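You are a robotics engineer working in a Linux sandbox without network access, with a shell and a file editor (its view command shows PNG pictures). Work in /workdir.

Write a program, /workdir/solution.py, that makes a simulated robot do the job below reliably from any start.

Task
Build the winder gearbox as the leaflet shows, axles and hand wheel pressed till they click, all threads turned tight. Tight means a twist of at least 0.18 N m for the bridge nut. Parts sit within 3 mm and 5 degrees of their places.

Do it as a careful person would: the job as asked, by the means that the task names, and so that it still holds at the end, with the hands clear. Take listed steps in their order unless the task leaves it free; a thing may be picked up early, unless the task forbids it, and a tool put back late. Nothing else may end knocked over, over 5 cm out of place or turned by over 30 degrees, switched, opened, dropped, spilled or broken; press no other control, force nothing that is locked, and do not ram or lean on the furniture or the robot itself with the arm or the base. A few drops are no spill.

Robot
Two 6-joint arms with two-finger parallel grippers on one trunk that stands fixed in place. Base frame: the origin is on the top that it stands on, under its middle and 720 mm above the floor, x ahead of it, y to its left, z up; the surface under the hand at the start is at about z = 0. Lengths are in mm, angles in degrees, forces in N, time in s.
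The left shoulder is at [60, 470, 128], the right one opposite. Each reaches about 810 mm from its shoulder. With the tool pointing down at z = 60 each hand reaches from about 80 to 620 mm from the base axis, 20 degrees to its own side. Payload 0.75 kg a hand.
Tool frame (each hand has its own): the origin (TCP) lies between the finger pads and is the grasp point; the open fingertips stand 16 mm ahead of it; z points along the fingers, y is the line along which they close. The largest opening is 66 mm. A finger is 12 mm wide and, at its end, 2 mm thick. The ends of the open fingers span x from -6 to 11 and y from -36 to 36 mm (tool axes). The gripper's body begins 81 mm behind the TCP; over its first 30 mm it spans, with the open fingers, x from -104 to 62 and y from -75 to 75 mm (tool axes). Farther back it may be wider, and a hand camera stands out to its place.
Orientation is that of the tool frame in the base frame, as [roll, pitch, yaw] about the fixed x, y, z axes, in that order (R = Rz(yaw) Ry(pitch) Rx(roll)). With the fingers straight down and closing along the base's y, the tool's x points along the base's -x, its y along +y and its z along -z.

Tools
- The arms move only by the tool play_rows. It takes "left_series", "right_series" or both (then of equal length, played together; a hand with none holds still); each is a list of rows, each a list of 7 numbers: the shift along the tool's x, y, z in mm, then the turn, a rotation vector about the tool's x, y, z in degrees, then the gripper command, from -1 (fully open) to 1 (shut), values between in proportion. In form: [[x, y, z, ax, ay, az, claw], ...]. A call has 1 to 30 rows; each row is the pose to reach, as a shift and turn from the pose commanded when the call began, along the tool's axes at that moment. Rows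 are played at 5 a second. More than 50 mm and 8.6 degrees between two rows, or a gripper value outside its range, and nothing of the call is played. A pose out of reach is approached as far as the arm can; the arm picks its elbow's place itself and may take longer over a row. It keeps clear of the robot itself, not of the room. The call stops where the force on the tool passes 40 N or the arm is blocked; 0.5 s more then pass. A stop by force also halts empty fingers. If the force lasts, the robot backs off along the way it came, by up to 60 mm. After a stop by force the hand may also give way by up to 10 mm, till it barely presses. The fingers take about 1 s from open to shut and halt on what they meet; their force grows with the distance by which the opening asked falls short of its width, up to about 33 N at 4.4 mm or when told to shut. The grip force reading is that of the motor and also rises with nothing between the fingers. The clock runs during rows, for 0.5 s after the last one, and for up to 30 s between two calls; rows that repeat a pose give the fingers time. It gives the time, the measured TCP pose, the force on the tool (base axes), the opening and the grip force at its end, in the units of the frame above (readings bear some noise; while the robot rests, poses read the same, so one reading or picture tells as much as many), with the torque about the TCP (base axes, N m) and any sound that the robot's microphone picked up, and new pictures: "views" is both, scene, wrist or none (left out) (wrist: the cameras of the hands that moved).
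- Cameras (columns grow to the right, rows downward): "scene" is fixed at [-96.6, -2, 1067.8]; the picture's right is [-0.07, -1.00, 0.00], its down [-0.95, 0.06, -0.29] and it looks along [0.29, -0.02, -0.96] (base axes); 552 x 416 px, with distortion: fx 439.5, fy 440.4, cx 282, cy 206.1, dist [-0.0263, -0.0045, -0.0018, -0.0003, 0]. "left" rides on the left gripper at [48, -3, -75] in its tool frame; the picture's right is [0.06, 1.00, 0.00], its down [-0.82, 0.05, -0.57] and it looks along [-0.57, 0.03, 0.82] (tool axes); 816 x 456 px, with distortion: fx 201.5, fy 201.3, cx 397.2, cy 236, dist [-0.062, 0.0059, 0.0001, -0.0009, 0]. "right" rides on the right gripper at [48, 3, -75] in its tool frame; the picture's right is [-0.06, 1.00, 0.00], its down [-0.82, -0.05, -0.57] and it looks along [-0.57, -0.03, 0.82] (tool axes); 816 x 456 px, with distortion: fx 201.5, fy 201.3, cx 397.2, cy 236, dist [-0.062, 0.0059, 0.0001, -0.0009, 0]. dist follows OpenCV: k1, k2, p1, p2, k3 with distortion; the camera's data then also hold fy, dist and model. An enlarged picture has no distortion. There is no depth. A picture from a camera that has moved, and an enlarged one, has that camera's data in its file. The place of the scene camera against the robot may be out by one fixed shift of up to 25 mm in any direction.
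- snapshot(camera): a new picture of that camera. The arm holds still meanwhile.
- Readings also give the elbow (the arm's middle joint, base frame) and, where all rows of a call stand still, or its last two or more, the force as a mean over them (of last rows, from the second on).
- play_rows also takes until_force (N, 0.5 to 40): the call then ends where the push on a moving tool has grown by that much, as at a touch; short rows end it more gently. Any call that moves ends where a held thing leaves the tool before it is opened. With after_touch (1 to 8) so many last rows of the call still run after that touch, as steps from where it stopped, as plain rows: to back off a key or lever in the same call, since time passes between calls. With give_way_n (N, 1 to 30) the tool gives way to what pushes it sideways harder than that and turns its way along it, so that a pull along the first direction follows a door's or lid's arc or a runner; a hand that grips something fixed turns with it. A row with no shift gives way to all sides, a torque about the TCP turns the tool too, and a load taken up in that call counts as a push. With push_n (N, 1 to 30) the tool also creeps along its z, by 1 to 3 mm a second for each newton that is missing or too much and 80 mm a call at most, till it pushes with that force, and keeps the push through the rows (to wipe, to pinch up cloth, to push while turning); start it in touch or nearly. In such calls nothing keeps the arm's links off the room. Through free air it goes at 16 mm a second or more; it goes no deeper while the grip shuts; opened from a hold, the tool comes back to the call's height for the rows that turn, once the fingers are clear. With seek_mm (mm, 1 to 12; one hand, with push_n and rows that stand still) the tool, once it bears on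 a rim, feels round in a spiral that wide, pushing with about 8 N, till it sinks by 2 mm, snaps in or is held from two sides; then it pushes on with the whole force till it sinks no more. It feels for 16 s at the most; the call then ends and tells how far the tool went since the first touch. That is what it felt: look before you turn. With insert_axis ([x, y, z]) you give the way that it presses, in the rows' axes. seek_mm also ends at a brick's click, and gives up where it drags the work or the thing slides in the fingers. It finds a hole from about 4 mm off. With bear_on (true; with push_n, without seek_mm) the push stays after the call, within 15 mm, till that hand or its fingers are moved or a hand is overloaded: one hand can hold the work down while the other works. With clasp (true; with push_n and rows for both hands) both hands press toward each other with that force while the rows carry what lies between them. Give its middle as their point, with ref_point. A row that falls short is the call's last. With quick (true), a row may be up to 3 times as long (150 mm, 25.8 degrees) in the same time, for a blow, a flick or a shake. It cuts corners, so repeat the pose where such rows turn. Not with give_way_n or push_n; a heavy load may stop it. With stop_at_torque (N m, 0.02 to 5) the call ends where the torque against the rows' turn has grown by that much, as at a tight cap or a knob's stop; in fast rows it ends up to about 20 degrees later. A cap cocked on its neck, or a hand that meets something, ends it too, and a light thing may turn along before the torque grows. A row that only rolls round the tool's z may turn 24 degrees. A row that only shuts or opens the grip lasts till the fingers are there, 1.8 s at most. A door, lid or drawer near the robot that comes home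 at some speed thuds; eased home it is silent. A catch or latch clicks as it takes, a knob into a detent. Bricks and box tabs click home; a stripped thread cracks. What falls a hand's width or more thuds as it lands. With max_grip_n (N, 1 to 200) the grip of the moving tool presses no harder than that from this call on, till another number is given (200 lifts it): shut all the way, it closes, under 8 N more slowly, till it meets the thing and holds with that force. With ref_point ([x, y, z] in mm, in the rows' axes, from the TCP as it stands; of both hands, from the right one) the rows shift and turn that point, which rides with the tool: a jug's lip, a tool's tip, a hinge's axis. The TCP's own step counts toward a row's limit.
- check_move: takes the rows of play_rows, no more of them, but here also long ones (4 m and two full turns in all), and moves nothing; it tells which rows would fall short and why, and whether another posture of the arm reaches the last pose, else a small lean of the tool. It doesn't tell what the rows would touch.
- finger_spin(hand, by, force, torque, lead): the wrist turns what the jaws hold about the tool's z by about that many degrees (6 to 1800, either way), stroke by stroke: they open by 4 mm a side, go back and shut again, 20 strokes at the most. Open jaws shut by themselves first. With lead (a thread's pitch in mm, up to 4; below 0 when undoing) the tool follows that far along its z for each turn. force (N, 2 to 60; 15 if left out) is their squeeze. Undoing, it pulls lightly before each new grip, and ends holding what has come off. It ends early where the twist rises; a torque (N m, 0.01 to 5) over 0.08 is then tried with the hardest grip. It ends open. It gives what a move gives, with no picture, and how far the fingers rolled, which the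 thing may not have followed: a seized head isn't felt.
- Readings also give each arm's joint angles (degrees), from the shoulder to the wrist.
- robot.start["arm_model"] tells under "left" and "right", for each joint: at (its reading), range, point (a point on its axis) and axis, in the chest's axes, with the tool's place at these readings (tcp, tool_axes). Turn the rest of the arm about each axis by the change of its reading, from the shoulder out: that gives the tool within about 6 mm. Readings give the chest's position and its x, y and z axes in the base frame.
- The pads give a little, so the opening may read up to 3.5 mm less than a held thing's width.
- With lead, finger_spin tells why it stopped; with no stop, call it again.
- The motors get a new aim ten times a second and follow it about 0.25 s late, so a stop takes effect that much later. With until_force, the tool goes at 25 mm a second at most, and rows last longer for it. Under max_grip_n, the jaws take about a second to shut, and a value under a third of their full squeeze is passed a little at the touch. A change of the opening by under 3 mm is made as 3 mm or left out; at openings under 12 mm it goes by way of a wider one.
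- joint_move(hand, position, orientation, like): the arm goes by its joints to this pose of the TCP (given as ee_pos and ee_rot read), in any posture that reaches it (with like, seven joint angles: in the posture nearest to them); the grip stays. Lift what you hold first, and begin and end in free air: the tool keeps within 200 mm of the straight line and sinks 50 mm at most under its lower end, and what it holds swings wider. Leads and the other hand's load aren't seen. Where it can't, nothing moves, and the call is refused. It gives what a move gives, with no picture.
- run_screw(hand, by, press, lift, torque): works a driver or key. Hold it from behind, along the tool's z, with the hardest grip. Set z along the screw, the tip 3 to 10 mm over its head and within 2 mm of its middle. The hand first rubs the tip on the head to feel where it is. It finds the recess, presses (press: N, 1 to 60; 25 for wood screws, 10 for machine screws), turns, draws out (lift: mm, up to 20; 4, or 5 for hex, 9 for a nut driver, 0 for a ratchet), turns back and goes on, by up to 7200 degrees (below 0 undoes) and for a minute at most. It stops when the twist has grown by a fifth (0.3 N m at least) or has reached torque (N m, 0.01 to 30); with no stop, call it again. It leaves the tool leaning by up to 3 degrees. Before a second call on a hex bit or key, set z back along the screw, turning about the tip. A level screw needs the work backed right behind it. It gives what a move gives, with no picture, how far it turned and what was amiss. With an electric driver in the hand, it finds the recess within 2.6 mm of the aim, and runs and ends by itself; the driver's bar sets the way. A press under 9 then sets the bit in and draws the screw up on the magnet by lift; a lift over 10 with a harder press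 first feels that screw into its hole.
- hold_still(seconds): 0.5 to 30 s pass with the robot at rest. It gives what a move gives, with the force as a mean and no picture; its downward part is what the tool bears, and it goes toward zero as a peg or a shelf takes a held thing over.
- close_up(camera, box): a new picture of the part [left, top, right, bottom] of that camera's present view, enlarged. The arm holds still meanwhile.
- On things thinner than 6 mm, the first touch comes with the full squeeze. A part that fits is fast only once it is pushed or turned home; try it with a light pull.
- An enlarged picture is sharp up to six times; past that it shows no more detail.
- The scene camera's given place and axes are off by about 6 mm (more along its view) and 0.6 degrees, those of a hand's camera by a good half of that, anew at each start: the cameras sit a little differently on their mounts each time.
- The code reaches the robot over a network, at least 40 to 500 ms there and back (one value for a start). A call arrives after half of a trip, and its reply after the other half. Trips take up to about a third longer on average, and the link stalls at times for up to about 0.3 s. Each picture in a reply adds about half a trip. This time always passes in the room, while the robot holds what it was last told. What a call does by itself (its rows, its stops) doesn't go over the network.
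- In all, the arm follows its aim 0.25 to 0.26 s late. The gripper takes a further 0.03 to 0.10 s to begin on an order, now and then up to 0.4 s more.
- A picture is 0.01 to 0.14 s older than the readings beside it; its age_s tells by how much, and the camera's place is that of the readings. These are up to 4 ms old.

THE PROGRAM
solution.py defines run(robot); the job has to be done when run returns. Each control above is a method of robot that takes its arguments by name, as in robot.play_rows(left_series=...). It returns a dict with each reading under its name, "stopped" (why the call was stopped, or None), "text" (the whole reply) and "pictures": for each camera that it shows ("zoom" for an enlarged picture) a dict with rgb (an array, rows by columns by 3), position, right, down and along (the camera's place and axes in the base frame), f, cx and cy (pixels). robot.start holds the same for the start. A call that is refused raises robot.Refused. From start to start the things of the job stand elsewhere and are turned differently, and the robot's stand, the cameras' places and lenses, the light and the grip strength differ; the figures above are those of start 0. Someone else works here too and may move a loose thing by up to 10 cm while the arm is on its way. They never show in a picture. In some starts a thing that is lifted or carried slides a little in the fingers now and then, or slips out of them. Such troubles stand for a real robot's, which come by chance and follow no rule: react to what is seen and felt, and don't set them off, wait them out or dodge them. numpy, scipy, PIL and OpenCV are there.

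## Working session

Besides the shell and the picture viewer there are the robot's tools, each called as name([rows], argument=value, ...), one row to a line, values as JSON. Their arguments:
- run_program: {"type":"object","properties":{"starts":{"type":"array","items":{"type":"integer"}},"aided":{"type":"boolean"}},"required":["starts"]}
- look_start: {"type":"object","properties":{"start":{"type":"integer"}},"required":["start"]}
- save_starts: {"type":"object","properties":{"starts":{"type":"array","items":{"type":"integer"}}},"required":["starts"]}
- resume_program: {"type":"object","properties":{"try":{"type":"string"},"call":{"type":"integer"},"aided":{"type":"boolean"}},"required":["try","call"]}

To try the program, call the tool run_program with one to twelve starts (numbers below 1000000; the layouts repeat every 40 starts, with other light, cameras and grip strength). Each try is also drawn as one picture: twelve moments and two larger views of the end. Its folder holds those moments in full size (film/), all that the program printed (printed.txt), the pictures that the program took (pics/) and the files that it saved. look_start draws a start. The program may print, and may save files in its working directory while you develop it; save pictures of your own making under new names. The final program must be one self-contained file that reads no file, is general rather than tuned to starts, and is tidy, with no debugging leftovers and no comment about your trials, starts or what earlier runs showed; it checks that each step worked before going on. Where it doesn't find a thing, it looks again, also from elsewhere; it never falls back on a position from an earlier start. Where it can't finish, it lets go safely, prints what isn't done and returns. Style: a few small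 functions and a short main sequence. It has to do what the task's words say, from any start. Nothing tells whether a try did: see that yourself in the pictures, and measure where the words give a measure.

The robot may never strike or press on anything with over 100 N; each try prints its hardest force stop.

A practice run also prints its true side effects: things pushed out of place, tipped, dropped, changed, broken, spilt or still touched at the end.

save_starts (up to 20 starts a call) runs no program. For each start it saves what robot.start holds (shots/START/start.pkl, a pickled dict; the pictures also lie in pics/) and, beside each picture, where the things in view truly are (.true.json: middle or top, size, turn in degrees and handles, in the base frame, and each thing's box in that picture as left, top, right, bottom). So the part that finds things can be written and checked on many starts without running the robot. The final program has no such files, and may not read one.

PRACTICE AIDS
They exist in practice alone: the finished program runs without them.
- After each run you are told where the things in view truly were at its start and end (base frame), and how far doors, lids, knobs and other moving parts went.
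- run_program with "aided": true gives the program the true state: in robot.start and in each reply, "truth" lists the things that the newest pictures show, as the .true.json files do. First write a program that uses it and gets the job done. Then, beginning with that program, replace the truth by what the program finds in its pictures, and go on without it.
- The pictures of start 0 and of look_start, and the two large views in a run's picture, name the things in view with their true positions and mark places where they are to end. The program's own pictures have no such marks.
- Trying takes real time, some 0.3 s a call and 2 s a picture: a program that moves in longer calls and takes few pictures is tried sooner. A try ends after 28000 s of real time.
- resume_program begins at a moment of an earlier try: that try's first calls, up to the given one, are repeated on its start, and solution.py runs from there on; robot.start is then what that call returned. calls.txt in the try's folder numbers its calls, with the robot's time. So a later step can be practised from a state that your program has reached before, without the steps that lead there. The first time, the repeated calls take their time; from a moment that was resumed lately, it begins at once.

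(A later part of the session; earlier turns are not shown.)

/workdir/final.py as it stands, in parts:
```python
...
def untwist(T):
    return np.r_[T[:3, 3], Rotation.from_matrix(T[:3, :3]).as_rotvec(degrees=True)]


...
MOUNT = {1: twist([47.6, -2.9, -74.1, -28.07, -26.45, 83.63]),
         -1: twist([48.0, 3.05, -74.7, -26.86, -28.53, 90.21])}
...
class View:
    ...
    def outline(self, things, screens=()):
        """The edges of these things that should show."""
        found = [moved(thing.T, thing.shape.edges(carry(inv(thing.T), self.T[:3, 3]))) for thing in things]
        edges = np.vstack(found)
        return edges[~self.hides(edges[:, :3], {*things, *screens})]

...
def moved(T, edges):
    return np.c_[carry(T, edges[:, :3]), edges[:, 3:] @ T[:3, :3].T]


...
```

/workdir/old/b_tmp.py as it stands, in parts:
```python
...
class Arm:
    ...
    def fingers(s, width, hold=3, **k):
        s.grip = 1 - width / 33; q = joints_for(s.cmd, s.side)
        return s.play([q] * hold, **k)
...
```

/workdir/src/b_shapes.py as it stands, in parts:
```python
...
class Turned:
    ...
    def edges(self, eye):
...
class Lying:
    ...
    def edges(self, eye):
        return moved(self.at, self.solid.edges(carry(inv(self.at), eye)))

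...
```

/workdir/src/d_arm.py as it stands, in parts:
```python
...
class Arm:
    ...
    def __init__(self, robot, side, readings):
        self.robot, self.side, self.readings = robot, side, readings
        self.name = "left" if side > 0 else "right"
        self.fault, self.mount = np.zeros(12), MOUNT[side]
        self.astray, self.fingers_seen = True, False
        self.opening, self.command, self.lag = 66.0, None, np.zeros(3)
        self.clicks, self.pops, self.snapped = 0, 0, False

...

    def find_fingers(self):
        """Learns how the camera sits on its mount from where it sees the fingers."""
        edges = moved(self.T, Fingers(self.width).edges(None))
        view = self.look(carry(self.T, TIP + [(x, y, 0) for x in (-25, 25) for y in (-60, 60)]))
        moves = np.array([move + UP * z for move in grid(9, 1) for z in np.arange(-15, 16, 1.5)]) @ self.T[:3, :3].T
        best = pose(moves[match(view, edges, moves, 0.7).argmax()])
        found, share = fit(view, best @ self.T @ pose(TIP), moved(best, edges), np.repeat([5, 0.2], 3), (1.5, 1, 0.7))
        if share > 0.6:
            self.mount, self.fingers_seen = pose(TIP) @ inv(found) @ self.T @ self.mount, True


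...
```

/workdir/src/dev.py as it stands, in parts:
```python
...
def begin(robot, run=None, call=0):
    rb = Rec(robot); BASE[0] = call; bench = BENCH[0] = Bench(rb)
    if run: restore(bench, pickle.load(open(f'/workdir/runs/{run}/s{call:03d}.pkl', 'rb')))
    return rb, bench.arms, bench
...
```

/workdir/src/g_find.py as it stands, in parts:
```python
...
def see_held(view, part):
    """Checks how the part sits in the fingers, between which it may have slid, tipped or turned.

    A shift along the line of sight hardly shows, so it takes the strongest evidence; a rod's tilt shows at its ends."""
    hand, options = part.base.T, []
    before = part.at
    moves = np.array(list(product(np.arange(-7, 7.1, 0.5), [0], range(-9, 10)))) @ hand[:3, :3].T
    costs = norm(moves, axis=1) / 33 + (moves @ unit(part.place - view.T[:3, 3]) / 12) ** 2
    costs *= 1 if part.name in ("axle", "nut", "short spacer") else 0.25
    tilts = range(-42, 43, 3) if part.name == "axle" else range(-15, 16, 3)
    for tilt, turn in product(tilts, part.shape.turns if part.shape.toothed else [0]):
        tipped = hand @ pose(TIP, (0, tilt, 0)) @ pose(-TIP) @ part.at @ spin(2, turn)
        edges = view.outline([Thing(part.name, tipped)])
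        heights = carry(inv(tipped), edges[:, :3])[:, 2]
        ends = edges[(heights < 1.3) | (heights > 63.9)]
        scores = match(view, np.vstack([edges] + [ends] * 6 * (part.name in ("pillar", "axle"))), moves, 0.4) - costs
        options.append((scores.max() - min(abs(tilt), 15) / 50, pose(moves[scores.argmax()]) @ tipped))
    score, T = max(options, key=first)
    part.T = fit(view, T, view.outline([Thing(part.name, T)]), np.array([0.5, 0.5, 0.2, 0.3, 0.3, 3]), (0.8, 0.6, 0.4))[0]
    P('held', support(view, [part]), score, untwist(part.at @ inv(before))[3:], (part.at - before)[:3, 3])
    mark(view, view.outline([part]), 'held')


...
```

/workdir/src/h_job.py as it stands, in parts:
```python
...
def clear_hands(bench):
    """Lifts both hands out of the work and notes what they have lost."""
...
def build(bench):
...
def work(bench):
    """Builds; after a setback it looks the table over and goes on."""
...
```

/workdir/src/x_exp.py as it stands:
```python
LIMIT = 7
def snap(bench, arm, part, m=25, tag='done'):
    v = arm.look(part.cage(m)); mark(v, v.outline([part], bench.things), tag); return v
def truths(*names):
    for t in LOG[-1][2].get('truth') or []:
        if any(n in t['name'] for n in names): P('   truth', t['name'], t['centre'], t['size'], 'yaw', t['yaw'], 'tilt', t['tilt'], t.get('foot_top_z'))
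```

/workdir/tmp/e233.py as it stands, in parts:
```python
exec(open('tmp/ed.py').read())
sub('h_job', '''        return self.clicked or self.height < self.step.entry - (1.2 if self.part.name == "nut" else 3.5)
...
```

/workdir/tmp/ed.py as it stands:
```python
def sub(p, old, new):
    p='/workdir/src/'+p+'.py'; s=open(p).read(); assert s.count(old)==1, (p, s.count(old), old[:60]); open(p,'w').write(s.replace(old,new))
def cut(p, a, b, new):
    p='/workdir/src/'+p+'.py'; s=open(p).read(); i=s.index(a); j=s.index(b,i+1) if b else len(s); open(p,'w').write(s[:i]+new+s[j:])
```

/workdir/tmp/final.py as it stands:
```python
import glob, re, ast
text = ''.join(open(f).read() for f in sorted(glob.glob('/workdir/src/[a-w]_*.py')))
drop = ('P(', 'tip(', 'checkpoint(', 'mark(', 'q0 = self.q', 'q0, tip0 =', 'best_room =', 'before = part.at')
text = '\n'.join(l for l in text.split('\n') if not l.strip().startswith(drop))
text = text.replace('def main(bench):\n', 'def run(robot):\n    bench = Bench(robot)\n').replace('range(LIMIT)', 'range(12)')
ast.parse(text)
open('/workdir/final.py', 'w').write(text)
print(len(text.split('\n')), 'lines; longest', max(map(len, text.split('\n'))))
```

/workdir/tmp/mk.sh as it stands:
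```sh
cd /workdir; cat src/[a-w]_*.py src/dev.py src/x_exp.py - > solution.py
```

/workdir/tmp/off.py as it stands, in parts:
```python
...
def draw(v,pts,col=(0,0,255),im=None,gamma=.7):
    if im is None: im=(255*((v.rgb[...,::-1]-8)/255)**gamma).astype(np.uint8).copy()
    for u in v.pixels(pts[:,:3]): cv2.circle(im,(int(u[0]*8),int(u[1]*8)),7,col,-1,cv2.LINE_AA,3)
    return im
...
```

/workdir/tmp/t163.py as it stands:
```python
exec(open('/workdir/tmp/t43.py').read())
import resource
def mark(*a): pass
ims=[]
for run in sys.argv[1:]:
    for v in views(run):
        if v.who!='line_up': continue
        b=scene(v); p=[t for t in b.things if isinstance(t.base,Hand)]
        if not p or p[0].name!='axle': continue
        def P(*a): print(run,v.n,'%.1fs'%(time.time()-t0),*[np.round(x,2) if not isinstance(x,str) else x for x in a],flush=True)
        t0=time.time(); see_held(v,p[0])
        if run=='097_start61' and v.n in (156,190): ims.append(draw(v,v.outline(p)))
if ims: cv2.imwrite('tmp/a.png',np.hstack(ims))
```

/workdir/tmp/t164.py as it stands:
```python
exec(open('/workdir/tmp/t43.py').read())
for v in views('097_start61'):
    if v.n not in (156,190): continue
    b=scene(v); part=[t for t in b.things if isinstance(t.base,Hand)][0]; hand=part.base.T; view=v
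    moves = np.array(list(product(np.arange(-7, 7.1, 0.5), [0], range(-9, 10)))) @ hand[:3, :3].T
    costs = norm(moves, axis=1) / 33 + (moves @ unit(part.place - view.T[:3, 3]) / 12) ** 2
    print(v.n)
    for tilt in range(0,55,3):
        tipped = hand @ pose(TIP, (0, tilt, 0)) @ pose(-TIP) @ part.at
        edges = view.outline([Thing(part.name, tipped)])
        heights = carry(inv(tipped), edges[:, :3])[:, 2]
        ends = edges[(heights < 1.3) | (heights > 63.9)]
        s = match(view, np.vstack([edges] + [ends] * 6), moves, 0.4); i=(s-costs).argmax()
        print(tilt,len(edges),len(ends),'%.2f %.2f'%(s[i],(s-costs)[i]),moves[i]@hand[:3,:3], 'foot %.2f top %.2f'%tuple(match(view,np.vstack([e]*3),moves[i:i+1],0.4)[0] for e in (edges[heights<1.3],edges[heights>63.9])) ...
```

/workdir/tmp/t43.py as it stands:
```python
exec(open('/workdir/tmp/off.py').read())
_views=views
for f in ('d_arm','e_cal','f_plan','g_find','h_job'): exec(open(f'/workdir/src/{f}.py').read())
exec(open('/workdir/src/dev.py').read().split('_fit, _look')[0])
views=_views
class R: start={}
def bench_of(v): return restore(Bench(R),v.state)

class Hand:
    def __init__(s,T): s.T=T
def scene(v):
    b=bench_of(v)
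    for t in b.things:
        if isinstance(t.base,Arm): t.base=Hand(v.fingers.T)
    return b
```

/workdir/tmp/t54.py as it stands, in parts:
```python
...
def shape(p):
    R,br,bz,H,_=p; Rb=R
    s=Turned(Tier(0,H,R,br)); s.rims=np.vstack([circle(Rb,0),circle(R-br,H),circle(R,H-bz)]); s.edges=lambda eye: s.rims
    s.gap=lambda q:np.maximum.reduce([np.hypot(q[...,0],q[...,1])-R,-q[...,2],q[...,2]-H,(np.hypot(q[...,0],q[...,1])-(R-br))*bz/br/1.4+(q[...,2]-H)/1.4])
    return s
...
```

View /workdir/tmp/a.png

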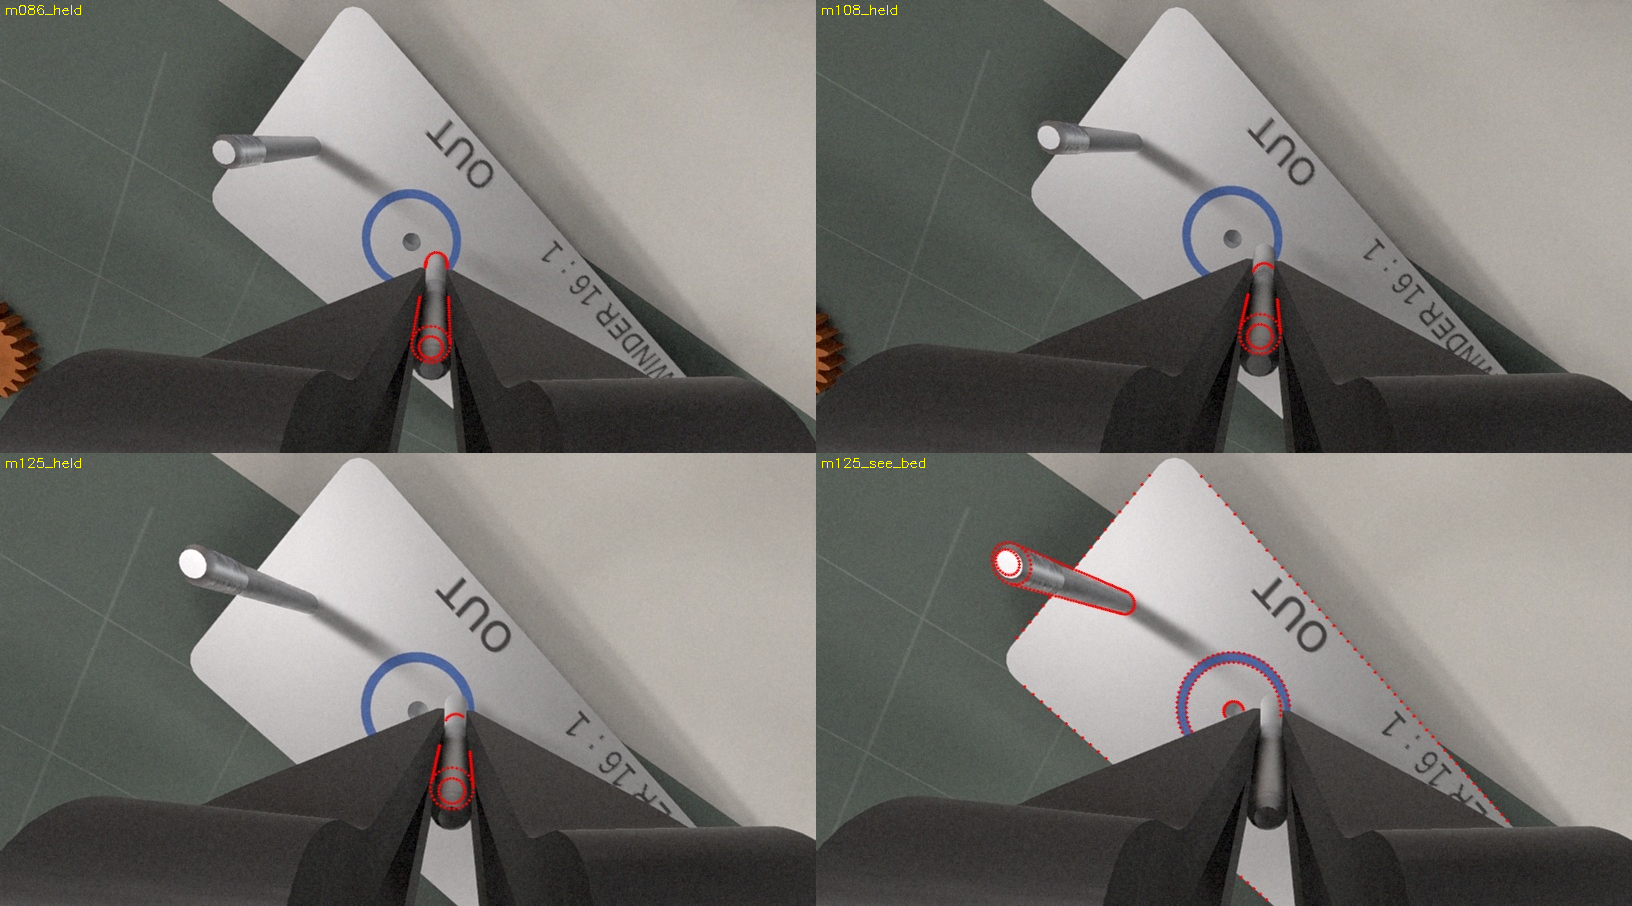

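```bash
cd /workdir && ls old | tail -8; diff <(cat old/src_v13/[a-h]_*.py) <(cat old/src_v14/[a-h]_*.py) | cut -c1-170 | head -60
```

```text
src_v4
src_v5
src_v6
src_v7
src_v8
src_v8b
src_v9a
src_v9b
583a584
>         turns = urge = np.zeros(2)
587,588c588,590
<             turns = np.linalg.solve(np.c_[levers[1] if way is None else way, levers[3], levers[4]], target - place)
<             rest, turns = turns[0], turns[1:]
---
>             steps = np.linalg.solve(np.c_[levers[1] if way is None else way, levers[3], levers[4]], target - place)
>             stuck = abs(steps[1:] - turns) < 0.25 * abs(turns)
>             rest, turns, urge = steps[0], steps[1:], (urge + 0.05 * np.sign(turns)) * stuck
593c595
<             lead = (turns + np.clip(0.7 * turns, -0.14, 0.14)) * (off > within / 2)
---
>             lead = (turns + np.clip(0.7 * turns, -0.14, 0.14) + urge) * (off > within / 2)
1107c1109
<     A shift along the line of sight hardly shows, so it takes the strongest evidence; a pillar's tilt shows at its foot."""
---
>     A shift along the line of sight hardly shows, so it takes the strongest evidence; a rod's tilt shows at its ends."""
1116,1117c1118,1120
<         foot = edges[carry(inv(tipped), edges[:, :3])[:, 2] < 1]
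<         scores = match(view, np.vstack([edges] + [foot] * 6 * (part.name == "pillar")), moves, 0.4) - costs
---
>         heights = carry(inv(tipped), edges[:, :3])[:, 2]
>         ends = edges[(heights < 1.3) | (heights > 63.9)]
>         scores = match(view, np.vstack([edges] + [ends] * 6 * (part.name in ("pillar", "axle"))), moves, 0.4) - costs
```

```bash
cd /workdir && sed -e "s/097_start61/090_start40/; s/(156,190)/(86,96)/; s/range(0,55,3)/range(-6,22,3)/" tmp/t164.py > tmp/t165.py && cat >> tmp/t165.py <<'EOF'
ims=[]
for v in views('090_start40'):
    if v.who=='find_fingers' or v.n in (80,79,78,77,86):
        print(v.n,v.who,v.side,[untwist(inv(MOUNT[a['side']])@a['mount']) for a in v.state['arms']],[a['fingers_seen'] for a in v.state['arms']])
        if v.n>70:
            b=scene(v); im=draw(v,moved(v.fingers.T,v.fingers.shape.edges(None)),(0,255,0)); ims.append(draw(v,v.outline([t for t in b.things if t.name=='axle']),im=im))
cv2.imwrite('tmp/a.png',np.hstack(ims[-2:]))
EOF
python3 tmp/t165.py
```

```text
86
-6 100 35 0.19 0.19 [0. 0. 0.] foot -0.29 top 0.35
-3 104 39 0.31 0.26 [ 1.5 -0.   1. ] foot 0.38 top 0.33
0 111 40 0.25 0.25 [0. 0. 0.] foot 0.21 top 0.39
3 117 40 0.27 0.20 [ 2. -0.  0.] foot 0.04 top 0.42
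6 120 41 0.31 0.21 [ 3. -0.  1.] foot 0.03 top 0.42
9 122 41 0.38 0.23 [ 4.5 -0.   2. ] foot 0.28 top 0.43
12 124 41 0.22 0.21 [ 0.5 -0.   0. ] foot 0.04 top 0.24
15 123 41 0.29 0.23 [ 2. -0.  0.] foot 0.26 top 0.24
18 124 41 0.30 0.20 [ 3. -0.  1.] foot 0.34 top 0.26
21 122 41 0.22 0.21 [-0.5  0.  -0. ] foot 0.26 top 0.20
96
-6 98 35 0.21 0.10 [-3.5  0.  -1. ] foot -0.37 top 0.37
-3 108 40 0.20 0.13 [-2.  0.  0.] foot -0.02 top 0.35
0 115 40 0.24 0.24 [0. 0. 0.] foot 0.31 top 0.33
3 118 40 0.25 0.21 [-1.  0. -1.] foot 0.32 top 0.30
6 122 40 0.29 0.29 [0. 0. 0.] foot 0.08 top 0.40
9 124 40 0.34 0.29 [ 1. -0.  1.] foot 0.23 top 0.42
12 127 41 0.39 0.28 [ 2.5 -0.   2. ] foot 0.38 top 0.42
15 127 41 0.33 0.29 [ 0.5 -0.   1. ] foot 0.31 top 0.25
18 129 41 0.29 0.21 [ 1.5 -0.   2. ] foot 0.21 top 0.24
21 125 41 0.18 0.18 [0. 0. 0.] foot 0.31 top 0.09
7 find_fingers 1 [array([ 0., -0.,  0.,  0.,  0., -0.]), array([-0., -0., -0.,  0.,  0., -0.])] [False, False]
23 find_fingers -1 [array([ 3.66,  0.08, -1.51,  0.02,  0.02,  0.02]), array([-0., -0., -0.,  0.,  0., -0.])] [True, False]
78 locate 1 [array([ 3.66,  0.08, -1.51,  0.02,  0.02,  0.02]), array([-0.02,  3.21, -0.26,  0.03, -0.04,  0.18])] [True, True]
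86 line_up 1 [array([ 3.66,  0.08, -1.51,  0.02,  0.02,  0.02]), array([-0.02,  3.21, -0.26,  0.03, -0.04,  0.18])] [True, True]
```

View /workdir/tmp/a.png

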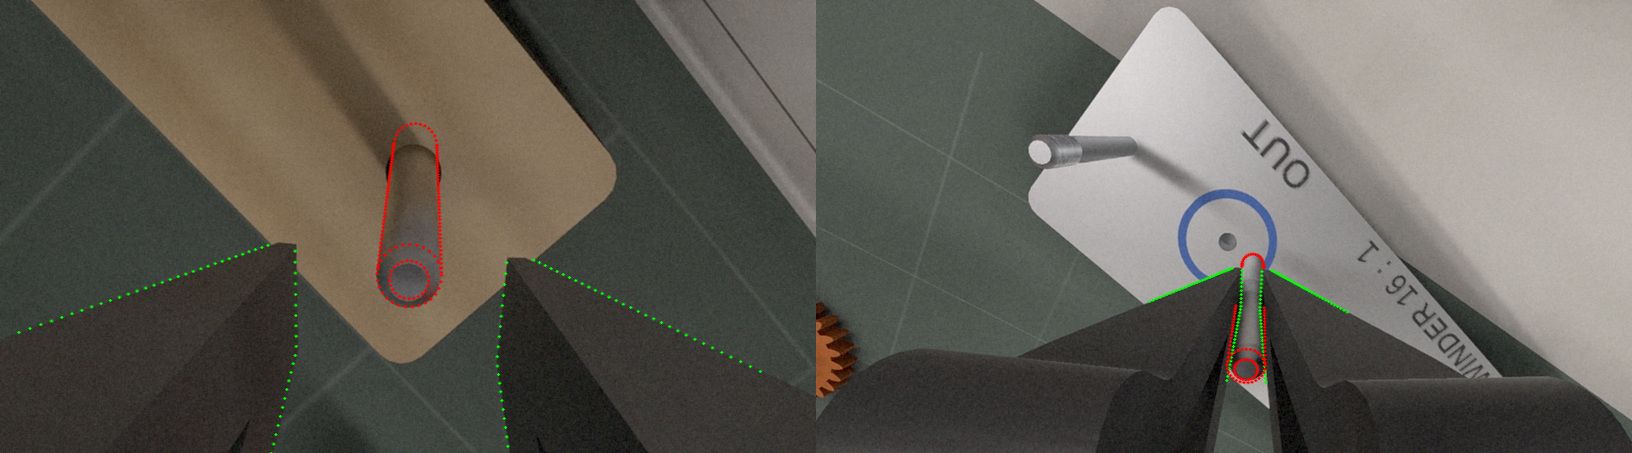

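```bash
cd /workdir && cat > tmp/e234.py <<'EOF'
exec(open('tmp/ed.py').read())
sub('g_find', "scores.max() - min(abs(tilt), 15) / 50,", "scores.max() - min(abs(tilt) / 50, 0.15 + abs(tilt) / 200),")
EOF
python3 tmp/e234.py; export OMP_NUM_THREADS=1; (timeout 150 python3 tmp/t163.py 097_start61 097_start60 090_start42 090_start43 090_start44 090_start45 090_start46 090_start47 088_start12 088_start16 088_start22 088_start27 > tmp/o1.txt 2>&1 &  timeout 150 python3 tmp/t163.py 091_start48 091_start49 091_start50 091_start51 091_start54 091_start55 088_start28 088_start30 088_start31 088_start32 095_start17 095_start19 > tmp/o2.txt 2>&1; wait); cat tmp/o1.txt tmp/o2.txt | wc -l; cat tmp/o1.txt tmp/o2.txt | tr -d '[]' | awk '($8>4||$8<-4)'; sh tmp/mk.sh <<'EOF'
LIMIT = 3
@guarded
def run(robot):
    rb, arms, bench = begin(robot, '097_start61', 128)
    _install = install
    def stop(bench, step):
        if step.x < 30: raise SystemExit
        _install(bench, step)
    globals()['install'] = stop
    try:
        try: build(bench)
        except Trouble as t:
            P('TROUBLE', t); clear_hands(bench); work(bench)
    except SystemExit: pass
EOF
python3 tmp/lint.py | grep -v "unused local" | head -1
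```

```text
161
097_start61 156 0.8s held 0.51 0.22 -0.08 24.    0.02  9.81 -0.14 -3.14
097_start61 190 0.8s held 0.78 0.3  0.08 41.98 -0.03 17.35 -0.06 -9.32
088_start32 203 0.7s held 0.25 0.27 -0.05  5.92 -0.    5.99 -0.07  0.54
088_start32 231 0.7s held 0.25 0.25 -0.05  5.99 -0.    6.92 -0.04 -0.48
undefined top above
```

resume_program(try="097_start61", call=128)

```text
start 61: the program ran to its end; ended at 475 s after 58 calls; force stops 0; side effects: none; picture: runs/098_start61/film.png
truly, at the start (base frame, mm): gearbox bed middle [167.0, -171.0, 39.0], turned -148.0 degrees; short spacer middle [396.0, 47.0, 4.0], turned 163.0 degrees; medium spacer middle [243.0, -27.0, 9.0], turned 172.0 degrees; long spacer middle [312.0, 97.0, 13.0], turned -64.0 degrees; input gear middle [246.0, -400.0, 34.0], turned 83.0 degrees; double gear middle [353.0, -281.0, 9.0], turned -88.0 degrees; double gear middle [223.0, -485.0, 9.0], turned -8.0 degrees; double gear middle [349.0, -352.0, 9.0], turned -100.0 degrees; output gear middle [167.0, -324.0, 10.0], turned -140.0 degrees; pillar middle [217.0, 229.0, 24.0], turned -2.0 degrees; pillar middle [183.0, 63.0, 24.0], turned -133.0 degrees; gearbox bridge middle [400.0, -110.0, 15.0], turned -90.0 degrees; gear axle middle [404.0, 250.0, 38.0], turned -98.0 degrees; gear axle middle [399.0, 212.0, 38.0], turned -98.0 degrees; gear axle middle [394.0, 174.0, 38.0], turned -98.0 degrees; gear axle middle [389.0, 137.0, 38.0], turned -98.0 degrees
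truly, at the end (base frame, mm): gearbox bed middle [167.0, -172.0, 39.0], turned -148.0 degrees; short spacer middle [396.0, 47.0, 4.0], turned 163.0 degrees; medium spacer middle [243.0, -27.0, 9.0], turned 172.0 degrees; long spacer middle [312.0, 97.0, 13.0], turned -64.0 degrees; input gear middle [246.0, -400.0, 34.0], turned 83.0 degrees; double gear middle [353.0, -281.0, 9.0], turned -88.0 degrees; double gear middle [223.0, -485.0, 9.0], turned -8.0 degrees; double gear middle [349.0, -352.0, 9.0], turned -100.0 degrees; output gear middle [167.0, -324.0, 10.0], turned -140.0 degrees; pillar middle [217.0, 229.0, 24.0], turned -2.0 degrees; pillar middle [183.0, 63.0, 24.0], turned -133.0 degrees; gearbox bridge middle [400.0, -110.0, 15.0], turned -90.0 degrees; gear axle middle [404.0, 252.0, 38.0], turned -98.0 degrees; gear axle middle [399.0, 215.0, 38.0], turned -98.0 degrees; gear axle middle [394.0, 177.0, 38.0], turned -98.0 degrees; gear axle middle [136.0, -191.0, 38.0], turned -179.0 degrees
```

```bash
cd /workdir && cp -r src old/src_v17 && python3 tmp/final.py && cp final.py solution.py && cp final.py old/final_v17.py && grep -nE "\bP\(|tip\(|checkpoint|mark\(|LIMIT|traceback|open\(" final.py; wc final.py; python3 -c "import ast;ast.parse(open('solution.py').read())"; python3 tmp/lint.py | grep -v "unused local"; grep -E "enter|coax|down|click|held|seated" runs/098_start61/out.txt | head -40
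```

```text
1949 lines; longest 124
 1948 11708 90355 final.py
undefined top above
unused: ['run', 'upturned']
unused attrs: []
unknown attrs: ['Refused', '_replace', 'as_euler', 'as_rotvec', 'bevel', 'cost', 'entry', 'foot', 'goal', 'lean', 'lstsq', 'normal', 'pick_yaw', 'place_yaw', 'points', 'setter', 'solve', 'start', 'teeth', 'top', 'uv', 'x', 'z']
[128] ===== held t 353.20
[131]   fit see_held 126 0.86 [ 0.03 -0.22 -0.    0.  ]
[131] held 0.53 0.46 [ 0.14 -0.01 -0.  ] [ 0.16 -0.15  0.01]
[135] enter [ 0.06 -0.84  4.92 -1.27  0.53] F [-1.2, -0.8, 2.9] w 4.70
[136] down [ 0.09 -0.23 -0.61  0.    0.02] F [0.2, 8.2, -1.4] w 4.70
[138] click True 11.93 [-0.8, 0.6, 10.6] [ 0.24 -0.9  25.49]
[142] seated 1.52
[156]   fit see_held 121 0.76 [ 0.21 -0.04 -0.07  0.  ]
[156] held 0.56 0.60 [-0.08 -0.08  0.03] [ 0.38  0.14 -0.87]
[159] enter [0.21 0.38 6.18 0.51 0.03] F [0.0, 2.8, 3.2] w 4.30
[173] ===== held t 451.10
[176]   fit see_held 129 0.73 [ 0.04 -0.15 -0.02  0.  ]
[176] held 0.53 0.52 [ 0.13 -0.1  -0.  ] [-0.41 -0.12  0.02]
[179] enter [ 0.12 -0.95  4.76 -1.2   0.08] F [-1.4, -2.8, 1.3] w 4.70
[180] down [ 0.15 -0.4  -0.65 -0.01  0.14] F [-0.2, 5.8, 5.7] w 4.70
[182] click True 10.89 [-0.4, 0.6, 12.3] [ 0.48  0.25 25.99]
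[186] seated 1.60
```

run_program(starts=[64,65,66,67,68,69,70,71])

```text
start 64: the program ran to its end; ended at 1941 s after 949 calls; force stops 0; side effects: none; picture: runs/099_start64/film.png
truly, at the start (base frame, mm): gearbox bed middle [208.0, -175.0, 39.0], turned -100.0 degrees; short spacer middle [223.0, 193.0, 4.0], turned 129.0 degrees; medium spacer middle [98.0, -79.0, 9.0], turned 26.0 degrees; long spacer middle [308.0, 141.0, 13.0], turned 91.0 degrees; input gear middle [360.0, -408.0, 34.0], turned 45.0 degrees; double gear middle [202.0, -441.0, 9.0], turned 14.0 degrees; double gear middle [315.0, -318.0, 9.0], turned 13.0 degrees; double gear middle [179.0, -595.0, 9.0], turned -77.0 degrees; output gear middle [385.0, -589.0, 10.0], turned 132.0 degrees; pillar middle [300.0, 211.0, 24.0], turned 128.0 degrees; pillar middle [238.0, 99.0, 24.0], turned -142.0 degrees; gearbox bridge middle [389.0, -94.0, 15.0], turned -86.0 degrees; gear axle middle [386.0, 225.0, 38.0], turned -87.0 degrees; gear axle middle [388.0, 188.0, 38.0], turned -87.0 degrees; gear axle middle [390.0, 150.0, 38.0], turned -87.0 degrees; gear axle middle [391.0, 112.0, 38.0], turned -87.0 degrees
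truly, at the end (base frame, mm): gearbox bed middle [208.0, -174.0, 39.0], turned -100.0 degrees; long spacer middle [195.0, -246.0, 29.0], turned 64.0 degrees; input gear middle [221.0, -102.0, 50.0], turned 46.0 degrees; double gear middle [201.0, -210.0, 42.0], turned 73.0 degrees; double gear middle [214.0, -138.0, 25.0], turned 52.0 degrees; double gear middle [208.0, -174.0, 33.0], turned 124.0 degrees; output gear middle [195.0, -246.0, 53.0], turned -22.0 degrees; pillar middle [228.0, -61.0, 40.0], turned 106.0 degrees; pillar middle [187.0, -287.0, 40.0], turned -149.0 degrees; gearbox bridge middle [207.0, -174.0, 67.0], turned -100.0 degrees; gear axle middle [201.0, -210.0, 38.0], turned -115.0 degrees; gear axle middle [208.0, -174.0, 38.0], turned -115.0 degrees; gear axle middle [214.0, -138.0, 38.0], turned -119.0 degrees; gear axle middle [221.0, -102.0, 38.0], turned -148.0 degrees; gear axle middle [195.0, -246.0, 38.0], turned -157.0 degrees; bridge nut middle [228.0, -61.0, 77.0], turned 176.0 degrees
Setback: the nut does not come tight
The gearbox is built.

start 65: the program ran to its end; ended at 1580 s after 774 calls; force stops 0; side effects: none; picture: runs/099_start65/film.png
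truly, at the start (base frame, mm): gearbox bed middle [253.0, 19.0, 39.0], turned -93.0 degrees; short spacer middle [294.0, 186.0, 4.0], turned -38.0 degrees; medium spacer middle [65.0, 119.0, 9.0], turned -168.0 degrees; long spacer middle [154.0, 227.0, 13.0], turned 71.0 degrees; input gear middle [351.0, -341.0, 34.0], turned 97.0 degrees; double gear middle [282.0, -183.0, 9.0], turned 113.0 degrees; double gear middle [93.0, -342.0, 9.0], turned -42.0 degrees; double gear middle [129.0, -100.0, 9.0], turned -153.0 degrees; output gear middle [201.0, -260.0, 10.0], turned 6.0 degrees; pillar middle [287.0, 461.0, 24.0], turned -37.0 degrees; pillar middle [226.0, 207.0, 24.0], turned 71.0 degrees; gearbox bridge middle [350.0, 40.0, 15.0], turned -90.0 degrees; gear axle middle [320.0, 399.0, 38.0], turned -94.0 degrees; gear axle middle [318.0, 361.0, 38.0], turned -94.0 degrees; gear axle middle [315.0, 323.0, 38.0], turned -94.0 degrees; gear axle middle [312.0, 285.0, 38.0], turned -94.0 degrees
truly, at the end (base frame, mm): gearbox bed middle [252.0, 22.0, 39.0], turned -93.0 degrees; short spacer middle [252.0, 22.0, 20.0], turned -84.0 degrees; long spacer middle [248.0, -51.0, 29.0], turned 67.0 degrees; input gear middle [256.0, 95.0, 50.0], turned 120.0 degrees; double gear middle [252.0, 22.0, 33.0], turned 148.0 degrees; double gear middle [250.0, -14.0, 42.0], turned -48.0 degrees; double gear middle [254.0, 58.0, 25.0], turned -154.0 degrees; output gear middle [248.0, -51.0, 53.0], turned 5.0 degrees; pillar middle [258.0, 137.0, 40.0], turned -103.0 degrees; pillar middle [246.0, -92.0, 40.0], turned 77.0 degrees; gearbox bridge middle [252.0, 23.0, 67.0], turned -93.0 degrees; gear axle middle [256.0, 95.0, 38.0], turned -131.0 degrees; gear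 axle middle [254.0, 58.0, 38.0], turned -128.0 degrees; gear axle middle [252.0, 22.0, 38.0], turned -129.0 degrees; gear axle middle [250.0, -14.0, 38.0], turned -122.0 degrees; gear axle middle [248.0, -51.0, 38.0], turned -100.0 degrees
Setback: the nut is not where it was
The gearbox is built.

start 66: the program ran to its end; ended at 1850 s after 752 calls; force stops 0; side effects: none; picture: runs/099_start66/film.png
truly, at the start (base frame, mm): gearbox bed middle [255.0, -25.0, 39.0], turned 97.0 degrees; short spacer middle [106.0, 236.0, 4.0], turned 43.0 degrees; medium spacer middle [324.0, 185.0, 9.0], turned 53.0 degrees; long spacer middle [89.0, 281.0, 13.0], turned -66.0 degrees; input gear middle [218.0, -205.0, 34.0], turned 56.0 degrees; double gear middle [309.0, -216.0, 9.0], turned -40.0 degrees; double gear middle [368.0, -419.0, 9.0], turned 163.0 degrees; double gear middle [178.0, -345.0, 9.0], turned 175.0 degrees; output gear middle [291.0, -429.0, 10.0], turned -11.0 degrees; pillar middle [324.0, 274.0, 24.0], turned -33.0 degrees; pillar middle [258.0, 140.0, 24.0], turned 16.0 degrees; gearbox bridge middle [358.0, 23.0, 15.0], turned -83.0 degrees; gear axle middle [372.0, 355.0, 38.0], turned -90.0 degrees; gear axle middle [372.0, 317.0, 38.0], turned -90.0 degrees; gear axle middle [372.0, 279.0, 38.0], turned -90.0 degrees; gear axle middle [372.0, 241.0, 38.0], turned -90.0 degrees
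truly, at the end (base frame, mm): gearbox bed middle [254.0, -23.0, 39.0], turned 97.0 degrees; medium spacer middle [250.0, 13.0, 25.0], turned 22.0 degrees; input gear middle [262.0, -96.0, 50.0], turned 60.0 degrees; double gear middle [258.0, -60.0, 25.0], turned 10.0 degrees; double gear middle [249.0, 13.0, 42.0], turned 90.0 degrees; double gear middle [254.0, -23.0, 33.0], turned 110.0 degrees; output gear middle [245.0, 49.0, 53.0], turned 55.0 degrees; pillar middle [241.0, 91.0, 40.0], turned -70.0 degrees; pillar middle [267.0, -138.0, 40.0], turned 28.0 degrees; gearbox bridge middle [253.0, -23.0, 67.0], turned 97.0 degrees; gear axle middle [262.0, -96.0, 38.0], turned -135.0 degrees; gear axle middle [258.0, -60.0, 38.0], turned -120.0 degrees; gear axle middle [245.0, 49.0, 38.0], turned -15.0 degrees; gear axle middle [249.0, 13.0, 38.0], turned 15.0 degrees; gear axle middle [254.0, -23.0, 38.0], turned 95.0 degrees; bridge nut middle [267.0, -138.0, 77.0], turned 168.0 degrees
The gearbox is built.

start 67: the program ran to its end; ended at 2290 s after 1298 calls; force stops 0; side effects: none; picture: runs/099_start67/film.png
truly, at the start (base frame, mm): gearbox bed middle [247.0, 38.0, 39.0], turned -99.0 degrees; short spacer middle [273.0, 227.0, 4.0], turned -59.0 degrees; medium spacer middle [244.0, 273.0, 9.0], turned -179.0 degrees; long spacer middle [267.0, 366.0, 13.0], turned 70.0 degrees; input gear middle [338.0, -221.0, 34.0], turned 165.0 degrees; double gear middle [335.0, -441.0, 9.0], turned -130.0 degrees; double gear middle [88.0, -65.0, 9.0], turned -100.0 degrees; double gear middle [201.0, -197.0, 9.0], turned -56.0 degrees; output gear middle [330.0, -287.0, 10.0], turned -71.0 degrees; pillar middle [54.0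, 184.0, 24.0], turned 110.0 degrees; pillar middle [297.0, 440.0, 24.0], turned -176.0 degrees; gearbox bridge middle [344.0, -2.0, 15.0], turned -89.0 degrees; gear axle middle [346.0, 395.0, 38.0], turned -92.0 degrees; gear axle middle [345.0, 357.0, 38.0], turned -92.0 degrees; gear axle middle [343.0, 319.0, 38.0], turned -92.0 degrees; gear axle middle [342.0, 281.0, 38.0], turned -92.0 degrees
truly, at the end (base frame, mm): gearbox bed middle [247.0, 38.0, 39.0], turned -99.0 degrees; short spacer middle [273.0, 227.0, 4.0], turned -59.0 degrees; medium spacer middle [244.0, 273.0, 9.0], turned -179.0 degrees; long spacer middle [267.0, 366.0, 13.0], turned 70.0 degrees; input gear middle [338.0, -221.0, 34.0], turned 165.0 degrees; double gear middle [335.0, -441.0, 9.0], turned -130.0 degrees; double gear middle [88.0, -65.0, 9.0], turned -100.0 degrees; double gear middle [201.0, -197.0, 9.0], turned -56.0 degrees; output gear middle [330.0, -287.0, 10.0], turned -71.0 degrees; pillar middle [54.0, 184.0, 24.0], turned 110.0 degrees; pillar middle [297.0, 440.0, 24.0], turned -176.0 degrees; gearbox bridge middle [344.0, -2.0, 15.0], turned -89.0 degrees; gear axle middle [346.0, 400.0, 38.0], turned -92.0 degrees; gear axle middle [345.0, 362.0, 38.0], turned -92.0 degrees; gear axle middle [343.0, 324.0, 38.0], turned -92.0 degrees; gear axle middle [342.0, 286.0, 38.0], turned -92.0 degrees
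Setback: the axle does not go on
Setback: the axle does not go on
Setback: the axle does not go on
Setback: the axle does not go on
Setback: the axle does not go on
Setback: the axle does not go on
Setback: the axle does not go on
Setback: the axle does not go on
Setback: the axle does not go on
Setback: the axle does not go on
Setback: the axle does not go on
Setback: the axle does not go on
Not done: fitting the axle, fitting the axle, fitting the axle, fitting the axle, fitting the axle, fitting the short spacer, fitting the medium spacer, fitting the long spacer, fitting the input gear, fitting the double gear, fitting the double gear, fitting the double gear, fitting the output gear, fitting the pillar, fitting the pillar, fitting the bridge, fitting the nut, fitting the nut, fitting the hand wheel

start 68: the program ran to its end; ended at 1664 s after 773 calls; force stops 0; side effects: none; picture: runs/099_start68/film.png
truly, at the start (base frame, mm): gearbox bed middle [281.0, -25.0, 39.0], turned -87.0 degrees; short spacer middle [193.0, 257.0, 4.0], turned 21.0 degrees; medium spacer middle [355.0, 436.0, 9.0], turned 21.0 degrees; long spacer middle [159.0, 364.0, 13.0], turned 165.0 degrees; double gear middle [398.0, -225.0, 9.0], turned -57.0 degrees; double gear middle [294.0, -342.0, 9.0], turned 123.0 degrees; double gear middle [308.0, -251.0, 9.0], turned -2.0 degrees; output gear middle [201.0, -364.0, 10.0], turned -124.0 degrees; pillar middle [303.0, 264.0, 24.0], turned -158.0 degrees; pillar middle [119.0, 80.0, 24.0], turned -58.0 degrees; gearbox bridge middle [382.0, 20.0, 15.0], turned -97.0 degrees; gear axle middle [350.0, 345.0, 38.0], turned -90.0 degrees; gear axle middle [350.0, 307.0, 38.0], turned -90.0 degrees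; gear axle middle [350.0, 269.0, 38.0], turned -90.0 degrees; gear axle middle [350.0, 231.0, 38.0], turned -90.0 degrees; gear axle middle [350.0, 193.0, 38.0], turned -90.0 degrees
truly, at the end (base frame, mm): gearbox bed middle [281.0, -24.0, 39.0], turned -87.0 degrees; short spacer middle [281.0, -24.0, 20.0], turned 3.0 degrees; medium spacer middle [283.0, -61.0, 25.0], turned -88.0 degrees; long spacer middle [285.0, -97.0, 29.0], turned 149.0 degrees; input gear middle [277.0, 49.0, 50.0], turned 112.0 degrees; double gear middle [283.0, -60.0, 42.0], turned -161.0 degrees; double gear middle [279.0, 12.0, 25.0], turned -171.0 degrees; double gear middle [281.0, -24.0, 33.0], turned 30.0 degrees; output gear middle [285.0, -96.0, 53.0], turned -80.0 degrees; pillar middle [275.0, 91.0, 40.0], turned -173.0 degrees; pillar middle [287.0, -138.0, 40.0], turned -49.0 degrees; gearbox bridge middle [281.0, -24.0, 67.0], turned -87.0 degrees; gear axle middle [285.0, -97.0, 38.0], turned -69.0 degrees; gear axle middle [283.0, -60.0, 38.0], turned -102.0 degrees; gear axle middle [281.0, -24.0, 38.0], turned -91.0 degrees; gear axle middle [277.0, 49.0, 38.0], turned -121.0 degrees
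The gearbox is built.

start 69: the program ran to its end; ended at 1736 s after 875 calls; force stops 0; side effects: none; picture: runs/099_start69/film.png
truly, at the start (base frame, mm): gearbox bed middle [284.0, -18.0, 39.0], turned -87.0 degrees; short spacer middle [365.0, 442.0, 4.0], turned -118.0 degrees; medium spacer middle [75.0, 158.0, 9.0], turned -109.0 degrees; long spacer middle [261.0, 264.0, 13.0], turned 130.0 degrees; input gear middle [380.0, -493.0, 34.0], turned -179.0 degrees; double gear middle [225.0, -214.0, 9.0], turned -150.0 degrees; double gear middle [234.0, -500.0, 9.0], turned -41.0 degrees; double gear middle [320.0, -362.0, 9.0], turned -7.0 degrees; output gear middle [330.0, -226.0, 10.0], turned -23.0 degrees; pillar middle [127.0, 43.0, 24.0], turned 65.0 degrees; pillar middle [188.0, 385.0, 24.0], turned 68.0 degrees; gearbox bridge middle [380.0, -39.0, 15.0], turned -92.0 degrees; gear axle middle [367.0, 321.0, 38.0], turned -98.0 degrees; gear axle middle [362.0, 283.0, 38.0], turned -98.0 degrees; gear axle middle [356.0, 246.0, 38.0], turned -98.0 degrees; gear axle middle [351.0, 208.0, 38.0], turned -98.0 degrees
truly, at the end (base frame, mm): gearbox bed middle [283.0, -18.0, 39.0], turned -88.0 degrees; short spacer middle [283.0, -18.0, 20.0], turned -59.0 degrees; long spacer middle [286.0, -91.0, 29.0], turned 101.0 degrees; input gear middle [281.0, 55.0, 50.0], turned -61.0 degrees; double gear middle [282.0, 18.0, 25.0], turned -116.0 degrees; double gear middle [284.0, -55.0, 42.0], turned 123.0 degrees; double gear middle [283.0, -18.0, 33.0], turned 32.0 degrees; output gear middle [286.0, -91.0, 53.0], turned 3.0 degrees; pillar middle [287.0, -133.0, 40.0], turned 92.0 degrees; pillar middle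 [279.0, 97.0, 40.0], turned 31.0 degrees; gearbox bridge middle [283.0, -18.0, 67.0], turned -88.0 degrees; gear axle middle [286.0, -91.0, 38.0], turned -133.0 degrees; gear axle middle [285.0, -54.0, 38.0], turned -103.0 degrees; gear axle middle [280.0, 55.0, 38.0], turned -87.0 degrees; gear axle middle [282.0, 18.0, 38.0], turned -124.0 degrees; gear axle middle [283.0, -18.0, 38.0], turned -116.0 degrees
Setback: stopped in row 1 (right hand): the held thing left the tool; the commanded pose is now the measured one
The gearbox is built.

start 70: the program ran to its end; ended at 1544 s after 821 calls; force stops 0; side effects: none; picture: runs/099_start70/film.png
truly, at the start (base frame, mm): gearbox bed middle [297.0, -2.0, 39.0], turned -93.0 degrees; short spacer middle [227.0, 122.0, 4.0], turned 7.0 degrees; medium spacer middle [319.0, 167.0, 9.0], turned -24.0 degrees; long spacer middle [263.0, 184.0, 13.0], turned -42.0 degrees; input gear middle [258.0, -310.0, 34.0], turned 66.0 degrees; double gear middle [304.0, -200.0, 9.0], turned -63.0 degrees; double gear middle [187.0, -358.0, 9.0], turned -168.0 degrees; double gear middle [313.0, -517.0, 9.0], turned -126.0 degrees; output gear middle [402.0, -305.0, 10.0], turned -70.0 degrees; pillar middle [301.0, 260.0, 24.0], turned 53.0 degrees; pillar middle [220.0, 172.0, 24.0], turned -165.0 degrees; gearbox bridge middle [394.0, -8.0, 15.0], turned -85.0 degrees; gear axle middle [403.0, 393.0, 38.0], turned -93.0 degrees; gear axle middle [400.0, 355.0, 38.0], turned -93.0 degrees; gear axle middle [398.0, 317.0, 38.0], turned -93.0 degrees; gear axle middle [396.0, 279.0, 38.0], turned -93.0 degrees
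truly, at the end (base frame, mm): gearbox bed middle [297.0, -1.0, 39.0], turned -93.0 degrees; short spacer middle [297.0, -1.0, 20.0], turned -23.0 degrees; medium spacer middle [295.0, -38.0, 25.0], turned -45.0 degrees; long spacer middle [293.0, -74.0, 29.0], turned -87.0 degrees; input gear middle [300.0, 71.0, 50.0], turned 119.0 degrees; double gear middle [298.0, 35.0, 25.0], turned -33.0 degrees; double gear middle [295.0, -38.0, 42.0], turned -63.0 degrees; double gear middle [297.0, -1.0, 33.0], turned -32.0 degrees; output gear middle [294.0, -74.0, 53.0], turned 178.0 degrees; pillar middle [292.0, -116.0, 40.0], turned 31.0 degrees; pillar middle [302.0, 113.0, 40.0], turned -164.0 degrees; gearbox bridge middle [297.0, -1.0, 67.0], turned -93.0 degrees; gear axle middle [300.0, 71.0, 38.0], turned -41.0 degrees; gear axle middle [298.0, 35.0, 38.0], turned 88.0 degrees; gear axle middle [297.0, -1.0, 38.0], turned 91.0 degrees; gear axle middle [295.0, -38.0, 38.0], turned 122.0 degrees
The gearbox is built.

start 71: the program ran to its end; ended at 1565 s after 828 calls; force stops 0; side effects: none; picture: runs/099_start71/film.png
truly, at the start (base frame, mm): gearbox bed middle [309.0, -10.0, 39.0], turned -85.0 degrees; short spacer middle [200.0, 182.0, 4.0], turned 6.0 degrees; medium spacer middle [256.0, 209.0, 9.0], turned -87.0 degrees; long spacer middle [205.0, 365.0, 13.0], turned -117.0 degrees; input gear middle [366.0, -324.0, 34.0], turned 172.0 degrees; double gear middle [353.0, -237.0, 9.0], turned -166.0 degrees; double gear middle [63.0, -102.0, 9.0], turned -107.0 degrees; double gear middle [274.0, -455.0, 9.0], turned 105.0 degrees; output gear middle [293.0, -347.0, 10.0], turned 20.0 degrees; pillar middle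 [358.0, 305.0, 24.0], turned 159.0 degrees; pillar middle [198.0, 93.0, 24.0], turned -37.0 degrees; gearbox bridge middle [401.0, -16.0, 15.0], turned -90.0 degrees; gear axle middle [405.0, 341.0, 38.0], turned -90.0 degrees; gear axle middle [405.0, 303.0, 38.0], turned -90.0 degrees; gear axle middle [405.0, 265.0, 38.0], turned -90.0 degrees; gear axle middle [405.0, 227.0, 38.0], turned -90.0 degrees
truly, at the end (base frame, mm): gearbox bed middle [307.0, -8.0, 39.0], turned -86.0 degrees; short spacer middle [307.0, -9.0, 20.0], turned -24.0 degrees; medium spacer middle [310.0, -45.0, 25.0], turned -118.0 degrees; long spacer middle [313.0, -81.0, 29.0], turned -163.0 degrees; input gear middle [302.0, 64.0, 50.0], turned -155.0 degrees; double gear middle [307.0, -9.0, 33.0], turned -132.0 degrees; double gear middle [310.0, -45.0, 42.0], turned -17.0 degrees; double gear middle [304.0, 28.0, 25.0], turned -171.0 degrees; output gear middle [313.0, -81.0, 53.0], turned 61.0 degrees; pillar middle [316.0, -123.0, 40.0], turned 133.0 degrees; pillar middle [298.0, 106.0, 40.0], turned -15.0 degrees; gearbox bridge middle [307.0, -9.0, 67.0], turned -85.0 degrees; gear axle middle [313.0, -81.0, 38.0], turned -102.0 degrees; gear axle middle [310.0, -45.0, 38.0], turned -100.0 degrees; gear axle middle [302.0, 64.0, 38.0], turned 14.0 degrees; gear axle middle [305.0, 28.0, 38.0], turned 19.0 degrees
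The gearbox is built.
```

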